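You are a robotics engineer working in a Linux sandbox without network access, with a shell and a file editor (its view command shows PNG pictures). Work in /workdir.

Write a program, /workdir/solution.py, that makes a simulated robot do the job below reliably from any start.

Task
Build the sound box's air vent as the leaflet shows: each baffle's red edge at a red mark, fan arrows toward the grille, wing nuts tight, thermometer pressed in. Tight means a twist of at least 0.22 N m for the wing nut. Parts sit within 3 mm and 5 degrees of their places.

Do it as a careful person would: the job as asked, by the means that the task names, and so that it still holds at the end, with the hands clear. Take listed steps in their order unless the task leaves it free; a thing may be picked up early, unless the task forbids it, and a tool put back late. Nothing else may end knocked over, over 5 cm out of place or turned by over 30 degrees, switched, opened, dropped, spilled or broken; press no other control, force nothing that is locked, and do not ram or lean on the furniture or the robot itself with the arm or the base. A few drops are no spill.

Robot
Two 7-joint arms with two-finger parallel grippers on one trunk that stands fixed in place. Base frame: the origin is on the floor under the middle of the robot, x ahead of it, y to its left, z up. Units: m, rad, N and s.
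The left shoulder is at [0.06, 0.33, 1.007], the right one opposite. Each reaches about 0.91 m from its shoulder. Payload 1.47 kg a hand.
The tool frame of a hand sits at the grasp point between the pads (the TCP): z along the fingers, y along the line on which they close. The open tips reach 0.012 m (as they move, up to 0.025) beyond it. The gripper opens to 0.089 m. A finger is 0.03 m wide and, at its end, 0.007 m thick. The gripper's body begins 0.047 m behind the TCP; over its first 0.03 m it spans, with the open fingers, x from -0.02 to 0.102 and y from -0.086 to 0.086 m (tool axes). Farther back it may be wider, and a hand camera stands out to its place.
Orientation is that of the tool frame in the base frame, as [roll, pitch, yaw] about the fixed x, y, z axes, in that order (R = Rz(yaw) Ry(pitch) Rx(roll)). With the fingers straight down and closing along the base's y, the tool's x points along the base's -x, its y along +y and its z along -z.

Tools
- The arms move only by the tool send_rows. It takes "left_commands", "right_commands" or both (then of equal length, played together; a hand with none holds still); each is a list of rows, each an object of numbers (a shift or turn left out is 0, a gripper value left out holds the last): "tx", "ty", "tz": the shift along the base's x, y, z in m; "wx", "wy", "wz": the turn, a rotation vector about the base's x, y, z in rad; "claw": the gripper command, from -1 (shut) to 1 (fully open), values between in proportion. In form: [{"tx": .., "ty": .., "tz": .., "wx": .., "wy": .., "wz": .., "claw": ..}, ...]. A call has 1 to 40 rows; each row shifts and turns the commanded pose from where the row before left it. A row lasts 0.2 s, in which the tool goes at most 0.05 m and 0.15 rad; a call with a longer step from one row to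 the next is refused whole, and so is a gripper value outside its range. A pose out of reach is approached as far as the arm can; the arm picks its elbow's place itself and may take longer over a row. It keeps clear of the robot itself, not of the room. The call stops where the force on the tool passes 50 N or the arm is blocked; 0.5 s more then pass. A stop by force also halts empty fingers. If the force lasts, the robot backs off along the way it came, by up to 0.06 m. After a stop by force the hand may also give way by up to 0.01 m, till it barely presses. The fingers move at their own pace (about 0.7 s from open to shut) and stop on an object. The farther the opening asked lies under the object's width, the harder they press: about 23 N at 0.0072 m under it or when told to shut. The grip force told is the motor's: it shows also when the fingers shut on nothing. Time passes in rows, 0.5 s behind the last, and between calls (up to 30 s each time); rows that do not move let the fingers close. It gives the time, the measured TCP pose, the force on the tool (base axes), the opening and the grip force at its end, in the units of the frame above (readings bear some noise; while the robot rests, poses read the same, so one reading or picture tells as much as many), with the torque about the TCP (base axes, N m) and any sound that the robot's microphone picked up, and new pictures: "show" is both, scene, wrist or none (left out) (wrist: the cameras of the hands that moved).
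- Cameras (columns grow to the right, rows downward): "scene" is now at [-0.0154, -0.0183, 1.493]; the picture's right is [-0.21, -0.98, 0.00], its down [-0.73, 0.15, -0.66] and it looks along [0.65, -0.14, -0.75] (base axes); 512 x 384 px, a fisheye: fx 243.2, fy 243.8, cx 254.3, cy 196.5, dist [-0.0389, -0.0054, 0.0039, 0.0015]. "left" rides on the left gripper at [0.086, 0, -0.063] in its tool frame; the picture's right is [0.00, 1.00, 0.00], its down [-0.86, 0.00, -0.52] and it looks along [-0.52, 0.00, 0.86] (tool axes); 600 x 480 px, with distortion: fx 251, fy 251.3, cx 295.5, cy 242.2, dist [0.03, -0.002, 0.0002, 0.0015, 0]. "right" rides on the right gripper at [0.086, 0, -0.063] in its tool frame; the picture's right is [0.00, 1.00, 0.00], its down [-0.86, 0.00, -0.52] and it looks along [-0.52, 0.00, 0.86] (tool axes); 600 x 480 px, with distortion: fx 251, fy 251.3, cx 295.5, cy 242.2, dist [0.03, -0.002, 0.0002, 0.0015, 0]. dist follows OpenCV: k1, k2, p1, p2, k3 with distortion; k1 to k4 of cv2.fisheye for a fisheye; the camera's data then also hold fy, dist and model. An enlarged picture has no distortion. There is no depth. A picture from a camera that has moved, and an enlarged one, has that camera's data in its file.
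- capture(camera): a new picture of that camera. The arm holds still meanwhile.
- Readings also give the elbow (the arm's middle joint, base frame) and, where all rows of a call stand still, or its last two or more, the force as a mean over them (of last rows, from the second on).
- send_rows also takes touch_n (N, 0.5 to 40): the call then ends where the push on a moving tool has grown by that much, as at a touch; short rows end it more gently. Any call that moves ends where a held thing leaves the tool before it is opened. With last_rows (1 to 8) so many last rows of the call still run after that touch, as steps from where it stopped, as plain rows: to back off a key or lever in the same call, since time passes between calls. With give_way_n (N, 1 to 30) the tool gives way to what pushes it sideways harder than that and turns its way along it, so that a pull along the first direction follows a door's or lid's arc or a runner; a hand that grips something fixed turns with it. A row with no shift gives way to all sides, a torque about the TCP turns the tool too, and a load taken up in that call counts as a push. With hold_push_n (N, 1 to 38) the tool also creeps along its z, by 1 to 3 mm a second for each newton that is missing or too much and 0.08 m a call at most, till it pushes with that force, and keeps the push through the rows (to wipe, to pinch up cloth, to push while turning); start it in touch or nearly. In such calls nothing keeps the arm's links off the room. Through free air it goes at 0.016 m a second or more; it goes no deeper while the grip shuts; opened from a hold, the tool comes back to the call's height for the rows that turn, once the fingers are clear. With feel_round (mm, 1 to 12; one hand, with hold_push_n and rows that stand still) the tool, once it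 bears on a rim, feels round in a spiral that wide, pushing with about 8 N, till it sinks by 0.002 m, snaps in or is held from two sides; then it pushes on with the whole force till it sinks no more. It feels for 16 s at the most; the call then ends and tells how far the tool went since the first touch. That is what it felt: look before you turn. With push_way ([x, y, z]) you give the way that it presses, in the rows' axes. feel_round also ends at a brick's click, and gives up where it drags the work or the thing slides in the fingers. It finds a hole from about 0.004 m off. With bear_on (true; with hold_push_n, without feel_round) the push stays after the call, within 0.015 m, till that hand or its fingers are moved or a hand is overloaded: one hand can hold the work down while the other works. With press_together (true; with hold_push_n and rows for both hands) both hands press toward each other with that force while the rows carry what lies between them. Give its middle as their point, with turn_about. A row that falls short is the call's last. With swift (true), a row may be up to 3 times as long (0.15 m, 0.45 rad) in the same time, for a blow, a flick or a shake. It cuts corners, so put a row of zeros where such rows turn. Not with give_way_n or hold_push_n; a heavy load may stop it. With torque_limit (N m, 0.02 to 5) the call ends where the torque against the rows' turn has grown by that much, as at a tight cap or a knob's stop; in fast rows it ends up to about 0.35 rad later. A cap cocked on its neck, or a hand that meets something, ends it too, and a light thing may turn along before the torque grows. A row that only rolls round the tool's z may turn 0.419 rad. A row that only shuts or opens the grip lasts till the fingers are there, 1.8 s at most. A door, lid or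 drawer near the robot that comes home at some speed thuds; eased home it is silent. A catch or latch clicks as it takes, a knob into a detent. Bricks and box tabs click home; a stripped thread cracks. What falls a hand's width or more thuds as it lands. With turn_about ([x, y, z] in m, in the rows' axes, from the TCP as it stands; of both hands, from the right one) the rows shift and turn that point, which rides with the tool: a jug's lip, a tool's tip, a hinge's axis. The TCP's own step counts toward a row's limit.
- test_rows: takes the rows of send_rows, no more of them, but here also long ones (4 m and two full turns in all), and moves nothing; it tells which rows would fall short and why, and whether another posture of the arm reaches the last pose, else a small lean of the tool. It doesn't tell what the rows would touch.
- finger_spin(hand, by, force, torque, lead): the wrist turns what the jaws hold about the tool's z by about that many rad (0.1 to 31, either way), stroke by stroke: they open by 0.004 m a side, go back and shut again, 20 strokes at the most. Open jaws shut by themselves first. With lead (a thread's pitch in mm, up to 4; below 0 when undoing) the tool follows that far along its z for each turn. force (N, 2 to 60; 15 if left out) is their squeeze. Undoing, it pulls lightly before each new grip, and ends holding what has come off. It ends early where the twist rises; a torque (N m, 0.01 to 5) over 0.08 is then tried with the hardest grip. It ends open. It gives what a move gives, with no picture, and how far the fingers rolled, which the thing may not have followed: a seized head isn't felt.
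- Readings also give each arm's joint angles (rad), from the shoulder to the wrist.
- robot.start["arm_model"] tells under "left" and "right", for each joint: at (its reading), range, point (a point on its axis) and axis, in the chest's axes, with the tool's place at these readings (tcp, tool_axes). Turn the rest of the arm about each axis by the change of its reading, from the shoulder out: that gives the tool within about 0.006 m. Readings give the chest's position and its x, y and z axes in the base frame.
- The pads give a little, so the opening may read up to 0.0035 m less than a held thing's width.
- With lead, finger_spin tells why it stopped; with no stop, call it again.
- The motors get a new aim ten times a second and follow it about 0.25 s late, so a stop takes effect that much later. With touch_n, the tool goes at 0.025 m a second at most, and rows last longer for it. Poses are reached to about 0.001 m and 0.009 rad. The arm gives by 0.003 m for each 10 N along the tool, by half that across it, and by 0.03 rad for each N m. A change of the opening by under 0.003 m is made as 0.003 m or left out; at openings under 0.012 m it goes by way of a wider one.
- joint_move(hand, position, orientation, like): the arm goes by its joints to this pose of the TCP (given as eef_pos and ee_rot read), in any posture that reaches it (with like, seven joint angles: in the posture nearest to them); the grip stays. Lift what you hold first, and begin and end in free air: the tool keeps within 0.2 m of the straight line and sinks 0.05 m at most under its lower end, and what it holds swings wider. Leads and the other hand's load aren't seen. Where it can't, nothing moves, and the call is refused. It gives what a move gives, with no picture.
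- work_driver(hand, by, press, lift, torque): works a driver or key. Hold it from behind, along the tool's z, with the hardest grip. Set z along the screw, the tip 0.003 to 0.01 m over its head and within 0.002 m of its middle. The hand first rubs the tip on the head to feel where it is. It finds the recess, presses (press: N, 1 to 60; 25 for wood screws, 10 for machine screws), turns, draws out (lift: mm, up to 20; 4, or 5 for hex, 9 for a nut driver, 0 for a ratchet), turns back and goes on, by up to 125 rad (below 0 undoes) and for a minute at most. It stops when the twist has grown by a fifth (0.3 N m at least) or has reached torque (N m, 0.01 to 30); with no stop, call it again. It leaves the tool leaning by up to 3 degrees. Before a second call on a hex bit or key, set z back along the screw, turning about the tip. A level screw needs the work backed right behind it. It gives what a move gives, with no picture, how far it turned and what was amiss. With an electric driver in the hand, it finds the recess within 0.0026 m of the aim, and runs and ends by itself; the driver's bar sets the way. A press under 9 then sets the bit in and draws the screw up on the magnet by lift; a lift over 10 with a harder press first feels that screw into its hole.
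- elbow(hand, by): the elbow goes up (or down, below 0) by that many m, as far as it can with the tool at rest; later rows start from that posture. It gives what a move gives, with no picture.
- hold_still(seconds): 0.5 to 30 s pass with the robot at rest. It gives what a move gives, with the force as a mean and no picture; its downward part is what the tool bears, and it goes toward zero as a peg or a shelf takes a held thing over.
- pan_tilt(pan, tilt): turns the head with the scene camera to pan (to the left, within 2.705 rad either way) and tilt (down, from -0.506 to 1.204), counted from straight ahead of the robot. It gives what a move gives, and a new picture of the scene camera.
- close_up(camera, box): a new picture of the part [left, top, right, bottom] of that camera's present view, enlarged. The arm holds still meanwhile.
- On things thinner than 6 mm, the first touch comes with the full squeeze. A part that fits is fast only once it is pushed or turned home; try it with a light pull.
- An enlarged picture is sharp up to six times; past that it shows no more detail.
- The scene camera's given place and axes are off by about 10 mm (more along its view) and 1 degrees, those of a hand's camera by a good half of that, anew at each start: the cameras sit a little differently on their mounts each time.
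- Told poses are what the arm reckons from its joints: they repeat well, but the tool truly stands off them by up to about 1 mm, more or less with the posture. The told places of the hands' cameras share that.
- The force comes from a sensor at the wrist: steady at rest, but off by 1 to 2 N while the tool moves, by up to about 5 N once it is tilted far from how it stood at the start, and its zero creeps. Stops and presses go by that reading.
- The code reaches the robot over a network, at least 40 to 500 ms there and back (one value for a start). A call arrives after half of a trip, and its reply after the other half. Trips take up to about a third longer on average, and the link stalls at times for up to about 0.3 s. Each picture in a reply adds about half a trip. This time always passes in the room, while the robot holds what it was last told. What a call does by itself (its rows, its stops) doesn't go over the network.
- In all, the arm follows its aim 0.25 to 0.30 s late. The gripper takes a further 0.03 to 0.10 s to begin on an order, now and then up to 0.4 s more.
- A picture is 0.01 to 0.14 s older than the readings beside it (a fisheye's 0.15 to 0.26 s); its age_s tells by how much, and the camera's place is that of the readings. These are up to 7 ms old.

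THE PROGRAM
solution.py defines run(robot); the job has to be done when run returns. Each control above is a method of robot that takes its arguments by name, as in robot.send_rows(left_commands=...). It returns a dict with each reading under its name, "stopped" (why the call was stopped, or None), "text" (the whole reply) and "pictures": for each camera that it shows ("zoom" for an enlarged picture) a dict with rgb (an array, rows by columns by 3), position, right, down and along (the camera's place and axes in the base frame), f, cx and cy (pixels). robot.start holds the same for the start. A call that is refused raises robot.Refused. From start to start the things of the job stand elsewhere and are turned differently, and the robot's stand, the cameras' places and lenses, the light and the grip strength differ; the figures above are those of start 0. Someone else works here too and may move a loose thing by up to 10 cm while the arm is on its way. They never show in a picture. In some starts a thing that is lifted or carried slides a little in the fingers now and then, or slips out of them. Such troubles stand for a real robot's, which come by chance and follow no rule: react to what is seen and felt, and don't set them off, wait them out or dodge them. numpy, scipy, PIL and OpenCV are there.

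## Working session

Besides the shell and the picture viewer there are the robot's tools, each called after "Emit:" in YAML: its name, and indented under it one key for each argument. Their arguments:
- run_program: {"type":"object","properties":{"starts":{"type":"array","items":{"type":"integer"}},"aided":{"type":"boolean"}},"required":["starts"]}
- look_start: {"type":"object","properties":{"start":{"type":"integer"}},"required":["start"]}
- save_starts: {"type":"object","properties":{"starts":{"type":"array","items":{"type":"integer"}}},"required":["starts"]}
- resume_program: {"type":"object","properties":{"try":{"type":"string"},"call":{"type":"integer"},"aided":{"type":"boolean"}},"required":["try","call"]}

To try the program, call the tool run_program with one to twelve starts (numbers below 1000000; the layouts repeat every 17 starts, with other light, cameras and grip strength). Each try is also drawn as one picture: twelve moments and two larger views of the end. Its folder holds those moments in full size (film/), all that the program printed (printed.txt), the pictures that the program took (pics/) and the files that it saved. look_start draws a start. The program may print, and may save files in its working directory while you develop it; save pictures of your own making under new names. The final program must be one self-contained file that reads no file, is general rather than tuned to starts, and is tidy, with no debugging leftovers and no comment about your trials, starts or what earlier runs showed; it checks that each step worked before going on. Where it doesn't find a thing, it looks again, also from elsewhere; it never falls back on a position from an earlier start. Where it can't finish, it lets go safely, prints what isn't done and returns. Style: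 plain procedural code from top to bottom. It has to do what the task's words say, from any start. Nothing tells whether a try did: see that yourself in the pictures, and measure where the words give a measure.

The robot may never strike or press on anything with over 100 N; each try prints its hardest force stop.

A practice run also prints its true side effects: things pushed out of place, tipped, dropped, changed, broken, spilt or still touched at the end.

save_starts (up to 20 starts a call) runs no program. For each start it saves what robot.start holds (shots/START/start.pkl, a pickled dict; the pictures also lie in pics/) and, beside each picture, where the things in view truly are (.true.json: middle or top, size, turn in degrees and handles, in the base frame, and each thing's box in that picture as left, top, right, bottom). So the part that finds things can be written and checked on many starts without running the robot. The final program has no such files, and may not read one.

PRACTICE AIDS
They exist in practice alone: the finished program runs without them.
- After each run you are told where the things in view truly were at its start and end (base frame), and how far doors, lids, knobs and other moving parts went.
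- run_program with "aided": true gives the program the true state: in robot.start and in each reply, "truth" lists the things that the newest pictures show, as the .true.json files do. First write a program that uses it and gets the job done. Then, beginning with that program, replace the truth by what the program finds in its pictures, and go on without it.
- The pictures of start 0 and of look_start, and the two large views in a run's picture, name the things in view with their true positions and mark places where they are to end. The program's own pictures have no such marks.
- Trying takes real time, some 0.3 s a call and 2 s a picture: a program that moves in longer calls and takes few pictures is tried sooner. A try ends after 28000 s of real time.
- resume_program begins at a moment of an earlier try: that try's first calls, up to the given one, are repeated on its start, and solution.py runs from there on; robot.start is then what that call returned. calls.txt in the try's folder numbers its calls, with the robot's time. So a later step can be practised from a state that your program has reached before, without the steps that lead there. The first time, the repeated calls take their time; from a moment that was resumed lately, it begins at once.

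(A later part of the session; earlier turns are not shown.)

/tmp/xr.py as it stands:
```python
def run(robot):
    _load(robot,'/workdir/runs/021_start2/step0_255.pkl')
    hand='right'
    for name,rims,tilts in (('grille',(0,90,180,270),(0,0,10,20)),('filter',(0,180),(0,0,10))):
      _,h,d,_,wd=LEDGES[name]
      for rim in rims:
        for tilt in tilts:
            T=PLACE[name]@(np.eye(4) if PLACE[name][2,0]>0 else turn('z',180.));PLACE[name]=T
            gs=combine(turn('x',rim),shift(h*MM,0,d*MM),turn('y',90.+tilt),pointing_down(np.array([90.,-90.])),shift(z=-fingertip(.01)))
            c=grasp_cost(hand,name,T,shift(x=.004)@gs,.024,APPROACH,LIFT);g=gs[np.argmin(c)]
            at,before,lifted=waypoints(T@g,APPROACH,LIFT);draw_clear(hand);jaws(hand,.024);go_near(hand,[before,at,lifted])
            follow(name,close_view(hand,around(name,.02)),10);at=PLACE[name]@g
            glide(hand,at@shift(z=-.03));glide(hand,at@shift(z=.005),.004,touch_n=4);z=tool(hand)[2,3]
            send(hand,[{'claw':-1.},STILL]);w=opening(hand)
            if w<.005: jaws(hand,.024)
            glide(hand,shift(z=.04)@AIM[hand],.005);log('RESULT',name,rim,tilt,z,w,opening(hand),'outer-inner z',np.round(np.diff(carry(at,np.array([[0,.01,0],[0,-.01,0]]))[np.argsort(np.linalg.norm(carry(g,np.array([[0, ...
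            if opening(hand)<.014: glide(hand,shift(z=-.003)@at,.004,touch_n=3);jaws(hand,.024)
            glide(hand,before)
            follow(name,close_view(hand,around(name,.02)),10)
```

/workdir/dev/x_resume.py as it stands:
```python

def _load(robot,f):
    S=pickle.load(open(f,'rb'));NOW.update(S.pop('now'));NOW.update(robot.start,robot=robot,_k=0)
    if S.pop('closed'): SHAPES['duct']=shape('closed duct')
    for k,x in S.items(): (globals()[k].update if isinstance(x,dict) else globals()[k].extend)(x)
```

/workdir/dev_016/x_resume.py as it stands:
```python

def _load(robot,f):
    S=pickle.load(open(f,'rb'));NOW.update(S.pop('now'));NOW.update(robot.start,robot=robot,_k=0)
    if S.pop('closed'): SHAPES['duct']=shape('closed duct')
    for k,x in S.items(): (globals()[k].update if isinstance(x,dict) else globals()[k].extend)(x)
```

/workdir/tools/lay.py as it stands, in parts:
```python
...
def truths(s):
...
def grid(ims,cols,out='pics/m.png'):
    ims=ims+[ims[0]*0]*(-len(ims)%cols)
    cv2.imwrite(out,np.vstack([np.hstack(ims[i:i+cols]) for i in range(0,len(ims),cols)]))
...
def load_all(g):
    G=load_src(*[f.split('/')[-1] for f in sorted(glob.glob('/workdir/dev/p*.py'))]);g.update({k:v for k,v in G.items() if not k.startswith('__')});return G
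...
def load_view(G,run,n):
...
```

```bash
cd /workdir; grep "RESULT\|FOLLOW" runs/025_start2/log.txt | cut -c1-170
```

```text
[263 536] RESULT grille 0 0 0.7576 0.016 0.016 outer-inner z [0.]
[265 537] FOLLOW grille False
[269 543] FOLLOW grille False
[273 554] RESULT grille 0 0 0.7573 0.016 0.016 outer-inner z [0.]
[275 555] FOLLOW grille False
[279 562] FOLLOW grille False
[284 575] RESULT grille 0 10 0.7603 0.0 0.024 outer-inner z [0.0035]
[295 589] RESULT grille 0 20 0.7627 0.0 0.024 outer-inner z [0.0068]
[306 605] RESULT grille 90 0 0.7593 0.0 0.024 outer-inner z [-0.]
[317 620] RESULT grille 90 0 0.7593 0.0 0.024 outer-inner z [-0.]
[328 634] RESULT grille 90 10 0.7619 0.0 0.024 outer-inner z [0.0034]
[339 648] RESULT grille 90 20 0.7635 0.0 0.024 outer-inner z [0.0068]
[349 664] RESULT grille 180 0 0.7593 0.009 0.009 outer-inner z [0.0002]
[361 682] RESULT grille 180 0 0.7592 0.009 0.009 outer-inner z [0.0001]
[374 701] RESULT grille 180 10 0.7618 0.0 0.024 outer-inner z [0.0035]
[385 716] RESULT grille 180 20 0.7626 0.0 0.024 outer-inner z [0.0068]
[396 732] RESULT grille 270 0 0.7594 0.0 0.024 outer-inner z [0.0001]
[407 747] RESULT grille 270 0 0.7591 0.0 0.024 outer-inner z [0.]
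[418 762] RESULT grille 270 10 0.7619 0.0 0.024 outer-inner z [0.0035]
[429 776] RESULT grille 270 20 0.7637 0.0 0.024 outer-inner z [0.0068]
[439 794] RESULT filter 0 0 0.7669 0.0077 0.0077 outer-inner z [-0.0003]
[451 818] RESULT filter 0 0 0.7671 0.008 0.008 outer-inner z [-0.0003]
[464 844] RESULT filter 0 10 0.7696 0.0 0.024 outer-inner z [0.0032]
```

```bash
cd /workdir; python3 - <<'EOF'
import sys;sys.path.insert(0,'tools')
from lay import *
import collections
print(collections.Counter(t['name'] for s in range(17) for t in truths(s)))
G=load_all(globals());ims=[]
for r in ['018_start34','018_start39','018_start43','018_start47','018_start48','018_start49']:
    n=min(int(f.split('/')[-1][:-4]) for f in glob.glob('runs/'+r+'/views/*'))
    v=load_view(G,r,n);ims.append(cv2.resize(v['rgb'][100:900,:,::-1],(850,400),interpolation=cv2.INTER_AREA))
grid(ims,2)
EOF
sed -i "s/(('grille',(0,90,180,270),(0,0,10,20)),('filter',(0,180),(0,0,10)))/(('grille',(90,),(-8,-16,-25)),('filter',(90,270),(0,-10)),('fan',(0,90,180,270),(0,)))/" /tmp/xr.py; tools/mk.sh dev/x_log.py dev/x_resume.py /tmp/xr.py
```

```text
Counter({'baffle board': 68, 'wing nut': 27, 'plywood duct': 17, 'green grille': 17, 'fan': 17, 'dust filter': 17, 'duct lid': 17, 'dial thermometer': 17, 'fan holder': 14, 'baffle holder': 13, 'wing nut holder': 11})
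```

View /workdir/pics/m.png

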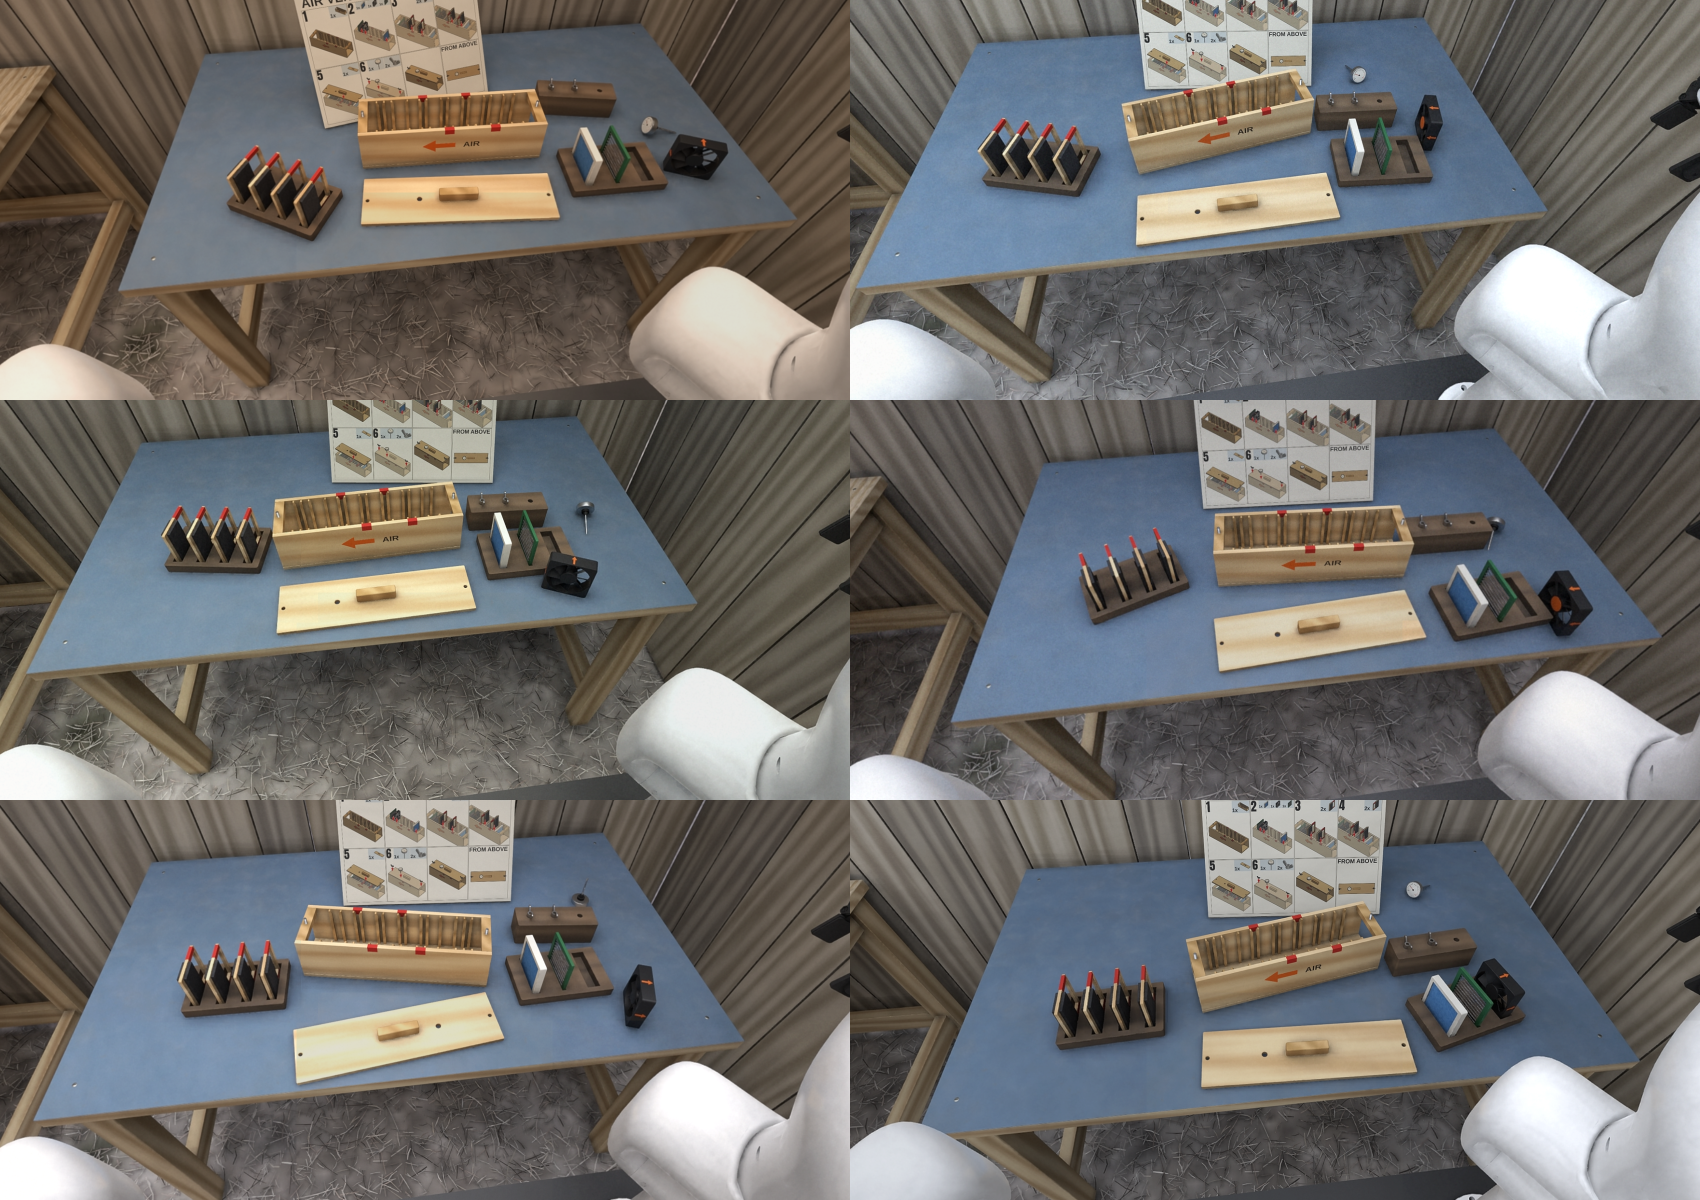

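Emit:
resume_program:
  try: "runs/021_start2"
  call: 255
  aided: true

```text
start 2: the program crashed; ended at 601 s after 48 calls; force stops 0; side effects: none; picture: runs/026_start2/film.png
truly, at the start (base frame, m): plywood duct middle [0.645, -0.036, 0.79], turned -104.0 degrees; green grille middle [0.522, -0.385, 0.781], turned -95.0 degrees; fan middle [0.516, -0.45, 0.78], turned 85.0 degrees; baffle board middle [0.548, 0.39, 0.781], turned -114.0 degrees; baffle board middle [0.528, 0.344, 0.781], turned -114.0 degrees; baffle board middle [0.508, 0.299, 0.781], turned -114.0 degrees; baffle board middle [0.488, 0.253, 0.781], turned -114.0 degrees; dust filter middle [0.528, -0.326, 0.781], turned -95.0 degrees; duct lid middle [0.435, -0.01, 0.746], turned -90.0 degrees; wing nut middle [0.65, -0.37, 0.799], turned -6.0 degrees; dial thermometer middle [0.8, -0.312, 0.742], turned 174.0 degrees; baffle holder middle [0.518, 0.321, 0.741], turned -114.0 degrees
truly, at the end (base frame, m): plywood duct middle [0.645, -0.036, 0.79], turned -104.0 degrees; green grille middle [0.422, -0.607, 0.733], turned 172.0 degrees; fan middle [0.56, -0.613, 0.742], turned 5.0 degrees; baffle board middle [0.548, 0.39, 0.781], turned -114.0 degrees; baffle board middle [0.528, 0.344, 0.781], turned -114.0 degrees; baffle board middle [0.508, 0.299, 0.781], turned -114.0 degrees; baffle board middle [0.488, 0.253, 0.781], turned -114.0 degrees; dust filter middle [0.691, -0.615, 0.737], turned 87.0 degrees; duct lid middle [0.435, -0.01, 0.746], turned -90.0 degrees; dial thermometer middle [0.8, -0.312, 0.742], turned 174.0 degrees; wing nut holder middle [0.65, -0.374, 0.762], turned -96.0 degrees; fan holder middle [0.522, -0.39, 0.741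], turned -95.0 degrees
Traceback (most recent call last):
  File "solution.py", line 2039, in run
    at,before,lifted=waypoints(T@g,APPROACH,LIFT);draw_clear(hand);jaws(hand,.024);go_near(hand,[before,at,lifted])
                                                                                   ~~~~~~~^^^^^^^^^^^^^^^^^^^^^^^^^
  File "solution.py", line 1506, in go_near
    raise Trouble("the %s hand does not reach" % hand)
<run_path>.Trouble: the right hand does not reach
```

```bash
cd /workdir; grep "RESULT\|FOLLOW" runs/026_start2/log.txt | cut -c1-170
```

```text
[263 535] RESULT grille 90 -8 0.7574 0.0093 0.0093 outer-inner z [-0.0028]
[276 555] RESULT grille 90 -16 0.7591 0.0 0.024 outer-inner z [-0.0055]
[288 573] RESULT grille 90 -25 0.7601 0.0 0.024 outer-inner z [-0.0085]
[300 595] RESULT filter 90 0 0.7673 0.0 0.024 outer-inner z [-0.0002]
```

```bash
cd /workdir; ls; ls dev tools; wc -l dev/*.py; cat tools/mk.sh; df -h /workdir | tail -1; ls runs | tail -30
```

```text
__pycache__
dev
dev_016
pics
runs
shots
solution.py
start0
tools
dev:
p1_arm.py
p2_shapes.py
p3_see.py
p4_edges.py
p5_colours.py
p6_find.py
p7_grasp.py
p8_handle.py
p9_job.py
x1.py
x2.py
x3.py
x4.py
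x5.py
x_base.py
x_log.py
x_resume.py

tools:
__pycache__
ba.py
ba2.py
ba3.py
cal.py
cams5.pkl
ed.py
fake.py
fanv.py
kin0.py
lay.py
lg.sh
look.py
mk.sh
mont.py
orth.py
plan1.py
reach.py
relook.py
res.sh
seen.pkl
show.py
slides.py
stat.py
survey.py
t1.py
t2.py
top.py
v1.py
v2.py
v3.py
v4.py
v5.py
v6.py
   438 dev/p1_arm.py
   218 dev/p2_shapes.py
    90 dev/p3_see.py
   183 dev/p4_edges.py
   221 dev/p5_colours.py
   162 dev/p6_find.py
   187 dev/p7_grasp.py
   229 dev/p8_handle.py
   236 dev/p9_job.py
    21 dev/x1.py
    44 dev/x2.py
    28 dev/x3.py
    28 dev/x4.py
    37 dev/x5.py
    63 dev/x_base.py
    59 dev/x_log.py
     5 dev/x_resume.py
  2249 total
#!/bin/bash
cd /workdir; cat dev/p*.py "$@" > solution.py; python3 -m pyflakes solution.py 2>/dev/null | grep -v "redefinition\|imported but" ; python3 -m py_compile solution.py
/dev/vda        252G  4.2G   77G   6% /
014_start6
014_start7
015_start6
016_start0
016_start11
016_start12
016_start13
016_start14
016_start15
016_start16
016_start2
016_start3
016_start5
016_start8
016_start9
017_start2
018_start34
018_start39
018_start43
018_start47
018_start48
018_start49
019_start39
020_start43
021_start2
022_start2
023_start2
024_start2
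025_start2
026_start2
```

```bash
cd /workdir; cat dev/p1_arm.py
```

```text
"""Builds the sound box's air vent as its leaflet shows."""
import itertools

import cv2
import numpy as np
from scipy.optimize import least_squares
from scipy.spatial.transform import Rotation

MM = 0.001
TABLE = 0.73
UP = np.array([0.0, 0.0, 1.0])
HANDS = ("right", "left")
OTHER = {"left": "right", "right": "left"}
SIDE = {"left": 1.0, "right": -1.0}
ROW = ("tx", "ty", "tz", "wx", "wy", "wz")
STILL = {"tx": 0.0}

NOW = {}      # the robot and its newest readings
AIM = {}      # hand -> the pose it was last told to take
LENS = {}     # camera -> a whole picture of it, for its focal length and size
MOUNT = {}    # camera -> its pose on what carries it
PLACE = {}    # thing -> its pose in the base frame
BUILT = {}    # part that is in its place -> its pose in the duct's frame
HELD = {}     # hand -> (thing, its pose in the tool frame)
DOUBT = {}    # part whose pose is not sure -> the point at which it was last known
FAILED = []   # the tool poses of grasps that ended in trouble


class Trouble(Exception):
    """A step did not work."""


# ---------------------------------------------------------------- poses

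def unit(v):
    v = np.asarray(v, float)
    return v / np.maximum(np.linalg.norm(v, axis=-1, keepdims=True), 1e-12)


def shift(x=0.0, y=0.0, z=0.0):
    """Pure shifts as 4x4 poses; arrays give stacks of poses."""
    p = np.stack(np.broadcast_arrays(x, y, z), -1)
    T = np.tile(np.eye(4), p.shape[:-1] + (1, 1))
    T[..., :3, 3] = p
    return T


def turn(axis, degrees):
    """Pure turns about "x", "y" or "z" as 4x4 poses."""
    a = np.radians(degrees)
    i, j = {"x": (1, 2), "y": (2, 0), "z": (0, 1)}[axis]
    T = np.tile(np.eye(4), np.shape(a) + (1, 1))
    T[..., i, i] = T[..., j, j] = np.cos(a)
    T[..., j, i] = np.sin(a)
    T[..., i, j] = -np.sin(a)
    return T


def inverse(T):
    out = np.zeros_like(T)
    out[..., :3, :3] = np.swapaxes(T[..., :3, :3], -1, -2)
    out[..., :3, 3:] = -out[..., :3, :3] @ T[..., :3, 3:]
    out[..., 3, 3] = 1.0
    return out


def carry(T, points):
    """Points (n, 3) taken through one pose or a stack of poses."""
    return points @ np.swapaxes(T[..., :3, :3], -1, -2) + T[..., None, :3, 3]


def combine(*stacks):
    """All products of one pose out of each stack."""
    out = np.eye(4)[None]
    for stack in stacks:
        out = (out[:, None] @ np.reshape(stack, (1, -1, 4, 4))).reshape(-1, 4, 4)
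    return out


def nudge(T, step):
    """T shifted by step[:3] and turned about its own origin by the rotation vector step[3:]."""
    step = np.asarray(step, float)
    out = np.tile(T, step.shape[:-1] + (1, 1))
    out[..., :3, :3] = Rotation.from_rotvec(step[..., 3:]).as_matrix() @ T[:3, :3]
    out[..., :3, 3] += step[..., :3]
    return out


def between(A, B):
    """The step that nudges A onto B."""
    return np.r_[B[:3, 3] - A[:3, 3], Rotation.from_matrix(B[:3, :3] @ A[:3, :3].T).as_rotvec()]


def apart(A, B, lever=0.05):
    """How far two poses differ, with their turn counted at the end of a lever."""
    step = between(A, B)
    return np.linalg.norm(step[:3]) + lever * np.linalg.norm(step[3:])


def heading(v):
    return np.degrees(np.arctan2(v[1], v[0]))


# ---------------------------------------------------------------- the robot's calls

def call(control, **arguments):
    reply = getattr(NOW["robot"], control)(**arguments)
    NOW.update(reply)
    for hand, (name, grip) in HELD.items():
        PLACE[name] = tool(hand) @ grip
    return reply


def tool(hand):
    T = shift(*NOW[hand + "_eef_pos"])
    T[:3, :3] = Rotation.from_euler("xyz", NOW[hand + "_ee_rot"]).as_matrix()
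    return T


def joints(hand):
    return np.array(NOW[hand + "_joint angles"], float)


def opening(hand):
    return NOW[hand + "_grip_width"]


def force(hand):
    return np.array(NOW[hand + "_contact_force"], float)


def rest():
    call("hold_still", seconds=0.5)


def send(hand, rows, **options):
    """Plays rows and keeps track of the commanded pose. Tells whether nothing stopped the hand."""
    stopped = call("send_rows", **{hand + "_commands": rows}, **options)["stopped"]
    for row in rows:
        AIM[hand] = nudge(AIM[hand], [row.get(key, 0.0) for key in ROW])
    if stopped or "hold_push_n" in options or "give_way_n" in options:
        AIM[hand] = tool(hand)
    if hand in HELD and "left the tool" in str(stopped):
        raise Trouble("the %s slipped out of the fingers" % kind(HELD[hand][0]))
    return not stopped


def rows_for(step, stride=0.03, sweep=0.12):
    count = int(max(1, np.ceil(np.linalg.norm(step[:3]) / stride), np.ceil(np.linalg.norm(step[3:]) / sweep)))
    count = min(count, 38)
    return [dict(zip(ROW, (np.asarray(step) / count).tolist()))] * count


def glide(hand, goal, stride=0.03, **options):
    """Goes straight to a pose. Tells whether nothing stopped the hand."""
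    return send(hand, rows_for(between(AIM[hand], goal), stride) + [STILL], **options)


def jaws(hand, width):
    send(hand, [{"claw": float(np.clip(width / 0.0444 - 1.0, -1.0, 1.0))}])


# ---------------------------------------------------------------- the arms' kinematics

UPPER_ARM = np.array([0.0525, 0.0, 0.293])
FOREARM = np.array([-0.0775, 0.0, 0.3425])
WRIST_TO_TOOL = np.array([-0.076, 0.0, 0.2468])
JOINT_LOW = np.array([-3.054, -2.024, -3.054, -0.052, -3.054, -1.658, -3.054])
JOINT_HIGH = np.array([3.054, 2.059, 3.054, 3.159, 3.054, 3.106, 3.054])
STRETCH = 0.646


def shoulder(hand):
    return np.array([0.06, 0.33 * SIDE[hand], 1.007])


def joint_signs(hand):
    return np.where(np.arange(7) % 2 == 0, -SIDE[hand], 1.0)


def forward(hand, q):
    """The tool's poses for postures (n, 7), and balls (centres, radii) that cover the arm."""
    q = np.degrees(np.atleast_2d(q) * joint_signs(hand)).T
    upper = shift(*shoulder(hand)) @ turn("z", q[0]) @ turn("y", q[1]) @ turn("z", q[2])
    fore = upper @ shift(*UPPER_ARM) @ turn("y", q[3])
    wrist = fore @ shift(*FOREARM) @ turn("z", q[4]) @ turn("y", q[5])
    T = wrist @ shift(*WRIST_TO_TOOL) @ turn("z", q[6] + 180.0)
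    centres = np.concatenate([
        carry(upper, np.array([[0, 0, 0], [0, 0, 0.17], UPPER_ARM])),
        carry(fore, np.array([[-0.07, 0, 0.08], [-0.0775, 0, 0.16], [-0.0775, 0, 0.25], FOREARM])),
        carry(wrist, np.array([[-0.07, 0, 0.01], [-0.076, 0, 0.06]]))], 1)
    return T, centres, np.array([0.125, 0.07, 0.085, 0.06, 0.055, 0.06, 0.07, 0.055, 0.048])


def stretch_needed(hand, T):
    """The least distance from shoulder to wrist with which tool poses can be taken."""
    axis = T[..., :3, 2]
    line = T[..., :3, 3] - WRIST_TO_TOOL[2] * axis - shoulder(hand)
    along = np.sum(line * axis, -1)
    across = np.linalg.norm(line - along[..., None] * axis, axis=-1)
    return np.hypot(along, across + WRIST_TO_TOOL[0])


def postures(hand, T):
    """All postures that give a tool pose, found for a fine series of last joint angles."""
    q7 = np.radians(np.arange(-168.0, 168.1, 2.0))
    wrist = T @ turn("z", -180.0 - np.degrees(q7)) @ shift(*-WRIST_TO_TOOL)
    line = wrist[:, :3, 3] - shoulder(hand)
    span = np.linalg.norm(line, axis=1)
    a, b = np.linalg.norm(UPPER_ARM), np.linalg.norm(FOREARM)
    straight = np.arctan2(UPPER_ARM[0], UPPER_ARM[2]) - np.arctan2(FOREARM[0], FOREARM[2])
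    q4 = straight + np.arccos(np.clip((span ** 2 - a * a - b * b) / (2 * a * b), -1, 1))
    unbend = turn("y", -np.degrees(q4))[:, :3, :3]
    local = unit(unbend @ UPPER_ARM + FOREARM)
    line = unit(line)
    hinge = wrist[:, :3, 1]
    lean = np.sum(hinge * line, 1)
    first = unit(hinge - lean[:, None] * line)
    share = -local[:, 2] * lean / np.sqrt(np.maximum(1 - lean ** 2, 1e-9))
    left_over = local[:, 0] ** 2 - share ** 2
    found = []
    for branch, flip in itertools.product((1, -1), (1, -1)):
        z = (local[:, 2:] * line + share[:, None] * first
             + branch * np.sqrt(np.maximum(left_over, 0))[:, None] * np.cross(line, first))
        x = (line - local[:, 2:] * z) / local[:, :1]
        fore = np.stack([x, np.cross(z, x), z], 2)
        U = fore @ unbend
        W = np.swapaxes(fore, 1, 2) @ wrist[:, :3, :3]
        q = np.stack([np.arctan2(flip * U[:, 1, 2], flip * U[:, 0, 2]), flip * np.arccos(np.clip(U[:, 2, 2], -1, 1)),
                      np.arctan2(flip * U[:, 2, 1], -flip * U[:, 2, 0]), q4, np.arctan2(-W[:, 0, 1], W[:, 1, 1]),
                      np.arctan2(-W[:, 2, 0], W[:, 2, 2]), q7], 1) * joint_signs(hand)
        fine = (left_over > 0) & (span < STRETCH) & (span > 0.2) & (np.abs(q[:, 0]) < 2.0)
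        found.append(q[fine & np.all((q > JOINT_LOW + 0.1) & (q < JOINT_HIGH - 0.1), 1)])
    return np.concatenate(found)


def strain(q):
    """How awkward postures are: twisted, or near the ends of the joints."""
    room = np.minimum(q - JOINT_LOW, JOINT_HIGH - q)
    return (0.5 * q[..., 2] ** 2 + 0.12 * q[..., 4] ** 2 + 4.0 * np.sum(np.maximum(0.5 - room, 0) ** 2, -1)
            + 2.0 * np.maximum(-0.8 - q[..., 5], 0))


def posture_for(hand, poses, near=None):
    """The easiest posture for the first pose from which the others are near, and its strain; else None."""
    q = postures(hand, poses[0])
    cost = strain(q)
    if near is not None:
        cost = cost + 0.1 * np.abs(q - near).sum(1)
    for T in poses[1:]:
        onward = postures(hand, T)
        if not len(q) or not len(onward):
            return None
        jump = np.abs(q[:, None] - onward[None]).max(2)
        cost = cost + np.where(jump < 0.9, jump + strain(onward), np.inf).min(1) / (len(poses) - 1)
    order = np.argsort(cost)[:12]
    order = order[np.isfinite(cost[order])]
    if not len(order):
        return None
    _, centres, radii = forward(hand, q[order])
    order = order[clearance(centres, radii) > 0.01]
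    return (q[order[0]], cost[order[0]]) if len(order) else None


# ---------------------------------------------------------------- keeping clear

ROOMY = 0.05    # wider gaps count as this one


def fingertip(width):
    """How far the fingers reach beyond the TCP at an opening."""
    return np.sqrt(0.05 ** 2 - (width / 2 - 0.0105) ** 2) - 0.025


def hand_balls(width):
    """Balls (centres, radii) in the tool frame that cover fingers, gripper and camera."""
    half, tip = width / 2 / MM, fingertip(width) / MM
    balls = [(94, 0, -79, 19), (70, 0, -98, 9), (50, 0, -111, 9), (-42, 0, -100, 27),
             (0, 0, -135, 44), (0, 0, -170, 50)]
    for s in (1, -1):
        balls += [(x, s * (half + 3.5), tip - z, 3.5) for x in (-11.5, -4, 4, 11.5) for z in (3.5, 11, 19, 27, 35)]
        balls += [(x, s * (half + 7), tip - z, 6) for x in (-4, 4) for z in (16, 28)]
        balls += [(x, s * (half + 9), tip - 44, 8) for x in (-7, 7)]
        balls += [(0, s * (half + 22), tip - 60, 13), (0, s * (0.75 * half + 41), -44 - 0.5 * half, 12)]
        balls += [(0, s * y, z, r) for y, z, r in ((10, -45, 15), (11, -66, 24), (32, -66, 24), (22, -100, 32))]
    balls = np.array(balls) * MM
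    return balls[:, :3], balls[:, 3]


def clearance(centres, radii, skip=()):
    """For each set of balls (k, n, 3): the least gap to the table and to the things on it."""
    gap = np.full(len(centres), ROOMY) if "table" in skip else (centres[..., 2] - radii).min(1) - TABLE
    carried = [name for name, _ in HELD.values()]
    for name, T in PLACE.items():
        if name not in skip and name not in carried:
            gap = np.minimum(gap, gap_to(name, T, centres, radii))
    return gap


def gap_to(name, T, centres, radii):
    solids, hull = shape(name)["solids"], carry(T, shape(name)["hull"])
    radii = np.broadcast_to(radii, centres.shape[:2])
    near = np.ones(radii.shape, bool)
    for k, (low, high) in enumerate(zip(hull.min(0), hull.max(0))):
        near &= np.abs(centres[..., k] - (low + high) / 2) < radii + (high - low) / 2 + ROOMY
    gap = np.full(radii.shape, ROOMY)
    local = ((centres[near] - T[:3, 3]) @ T[:3, :3]).T[:, None]
    over = np.maximum(solids[:, 0].T[..., None] - local, local - solids[:, 1].T[..., None])
    gap[near] = (np.sqrt(np.sum(np.maximum(over, 0) ** 2, 0)) + np.minimum(over.max(0), 0)).min(0) - radii[near]
    return gap.min(1)


def hand_and_load(hand):
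    points, sizes = hand_balls(opening(hand))
    if hand in HELD:
        name, grip = HELD[hand]
        load = carry(grip, shape(name)["hull"])
        points, sizes = np.r_[points, load], np.r_[sizes, np.full(len(load), 2 * MM)]
    return points, sizes


def arm_balls(hand, q):
    """Balls that cover arm, hand and load in each of the postures."""
    (T, centres, radii), (points, sizes) = forward(hand, q), hand_and_load(hand)
    return np.concatenate([centres, carry(T, points)], 1), np.r_[radii, sizes]


def arms_gap(hand, q, other_q):
    centres, radii = arm_balls(hand, q)
    others, sizes = arm_balls(OTHER[hand], other_q)
    return np.array([(np.linalg.norm(c[:, None] - others[0], axis=2) - radii[:, None] - sizes).min() for c in centres])


def freedom(hand, way):
    """What share of the wanted room the arm has on a way through postures. Near its ends less is wanted."""
    q = np.concatenate([np.linspace(a, b, int(np.abs(b - a).max() / 0.06) + 8) for a, b in zip(way, way[1:])])
    gap = np.minimum(clearance(*arm_balls(hand, q)), arms_gap(hand, q, joints(OTHER[hand])))
    tcp = forward(hand, q)[0][:, :3, 3]
    for share in (1.0, 0.7, 0.5, 0.3):
        wanted = [gap[k] - 0.25 * abs(gap[k]) + 0.1 * share ** 2 * np.linalg.norm(tcp - tcp[k], axis=1) for k in (0, -1)]
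        if np.all(gap >= np.minimum(np.min(wanted, 0), 0.025 * share)):
            return share
    return 0.0


def joint_move(hand, end):
    """Moves the arm by its joints. Tells whether the robot took the order."""
    T = forward(hand, end)[0][0]
    try:
        reply = call("joint_move", hand=hand, position=T[:3, 3].tolist(), like=end.tolist(),
                     orientation=Rotation.from_matrix(T[:3, :3]).as_euler("xyz").tolist())
    except NOW["robot"].Refused:
        return False
    if reply["stopped"]:
        rest()
        AIM[hand] = tool(hand)
        raise Trouble("the %s arm was stopped: %s" % (hand, reply["stopped"]))
    AIM[hand] = T
    return True


def swing(hand, end):
    """Follows the straight way in the joints, in pieces that bow only a little."""
    start = joints(hand)
    line = forward(hand, np.linspace(start, end, 13))[0][:, :3, 3]
    bow = line - np.linspace(line[0], line[-1], 13)
    if np.linalg.norm(bow, axis=1).max() > 0.1 or bow[:, 2].min() < -0.03 or not joint_move(hand, end):
        if np.abs(end - start).max() < 0.1:
            raise Trouble("the %s arm found no way" % hand)
        swing(hand, (start + end) / 2)
        swing(hand, end)


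def drawn_back(hand, q, height):
    """A posture like q with the tool higher up and, where need be, nearer to the shoulder."""
    T = forward(hand, q)[0][0]
    inward = unit((shoulder(hand) - T[:3, 3]) * [1, 1, 0])
    for back in (0.0, 0.02, 0.05, 0.1, 0.15):
        options = postures(hand, shift(*(height * UP + back * inward)) @ T)
        if len(options):
            return options[np.argmin(np.abs(options - q).sum(1))]
    return q


def draw_clear(hand):
    """Lifts a load straight up, or draws an empty hand straight back, till it has room."""
    way, room = (UP, 0.04) if hand in HELD else (-AIM[hand][:3, 2], 0.015)
    lengths = np.arange(0.0, 0.13, 0.01)
    poses = shift(*np.outer(way, lengths)) @ AIM[hand]
    points, sizes = hand_and_load(hand)
    worth = np.minimum(clearance(carry(poses, points), sizes), room) - 0.05 * lengths
    best = np.argmax(worth - (stretch_needed(hand, poses) > STRETCH - 0.01))
    if best:
        glide(hand, poses[best], 0.015)


def ways_between(hand, start, end):
    """Ways from one posture to another, the plainest first."""
    for rises in sorted(itertools.product((0, 0.06, 0.14, 0.25), repeat=2), key=sum):
        yield [start] + [drawn_back(hand, q, rise) for q, rise in zip((start, end), rises) if rise] + [end]
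    chance = np.random.default_rng(int(NOW["time"]))
    for rises in chance.uniform(0.02, 0.25, (60, 3)):
        middle = np.clip(chance.normal((start + end) / 2, 0.3), JOINT_LOW + 0.2, JOINT_HIGH - 0.2)
        yield [start] + [drawn_back(hand, q, rise) for q, rise in zip((start, middle, end), rises)] + [end]


def travel(hand, end):
    """Takes the arm to a posture through free air."""
    if np.abs(joints(hand) - end).max() < 0.01:
        return
    draw_clear(hand)
    best, most = None, 0.0
    for way in ways_between(hand, joints(hand), end):
        share = freedom(hand, way)
        if share > most:
            best, most = way, share
        if most == 1.0:
            break
    if not best:
        raise Trouble("no free way for the %s arm" % hand)
    for q in best[1:]:
        swing(hand, q)
    rest()


def pointing_down(yaw):
    """The tool pointing down, with its camera on the side that yaw names."""
    return turn("z", yaw) @ turn("x", 180.0)


def park(hand):
    """Takes the arm to its own side, out of the way, with its camera looking toward the middle of the table."""
    q = postures(hand, shift(0.30, 0.60 * SIDE[hand], 1.06) @ pointing_down(115.0 * SIDE[hand]) @ turn("y", -20.0))
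    travel(hand, q[np.argmin(strain(q))])
    if hand not in HELD and opening(hand) < 0.085:
        jaws(hand, 0.089)
```

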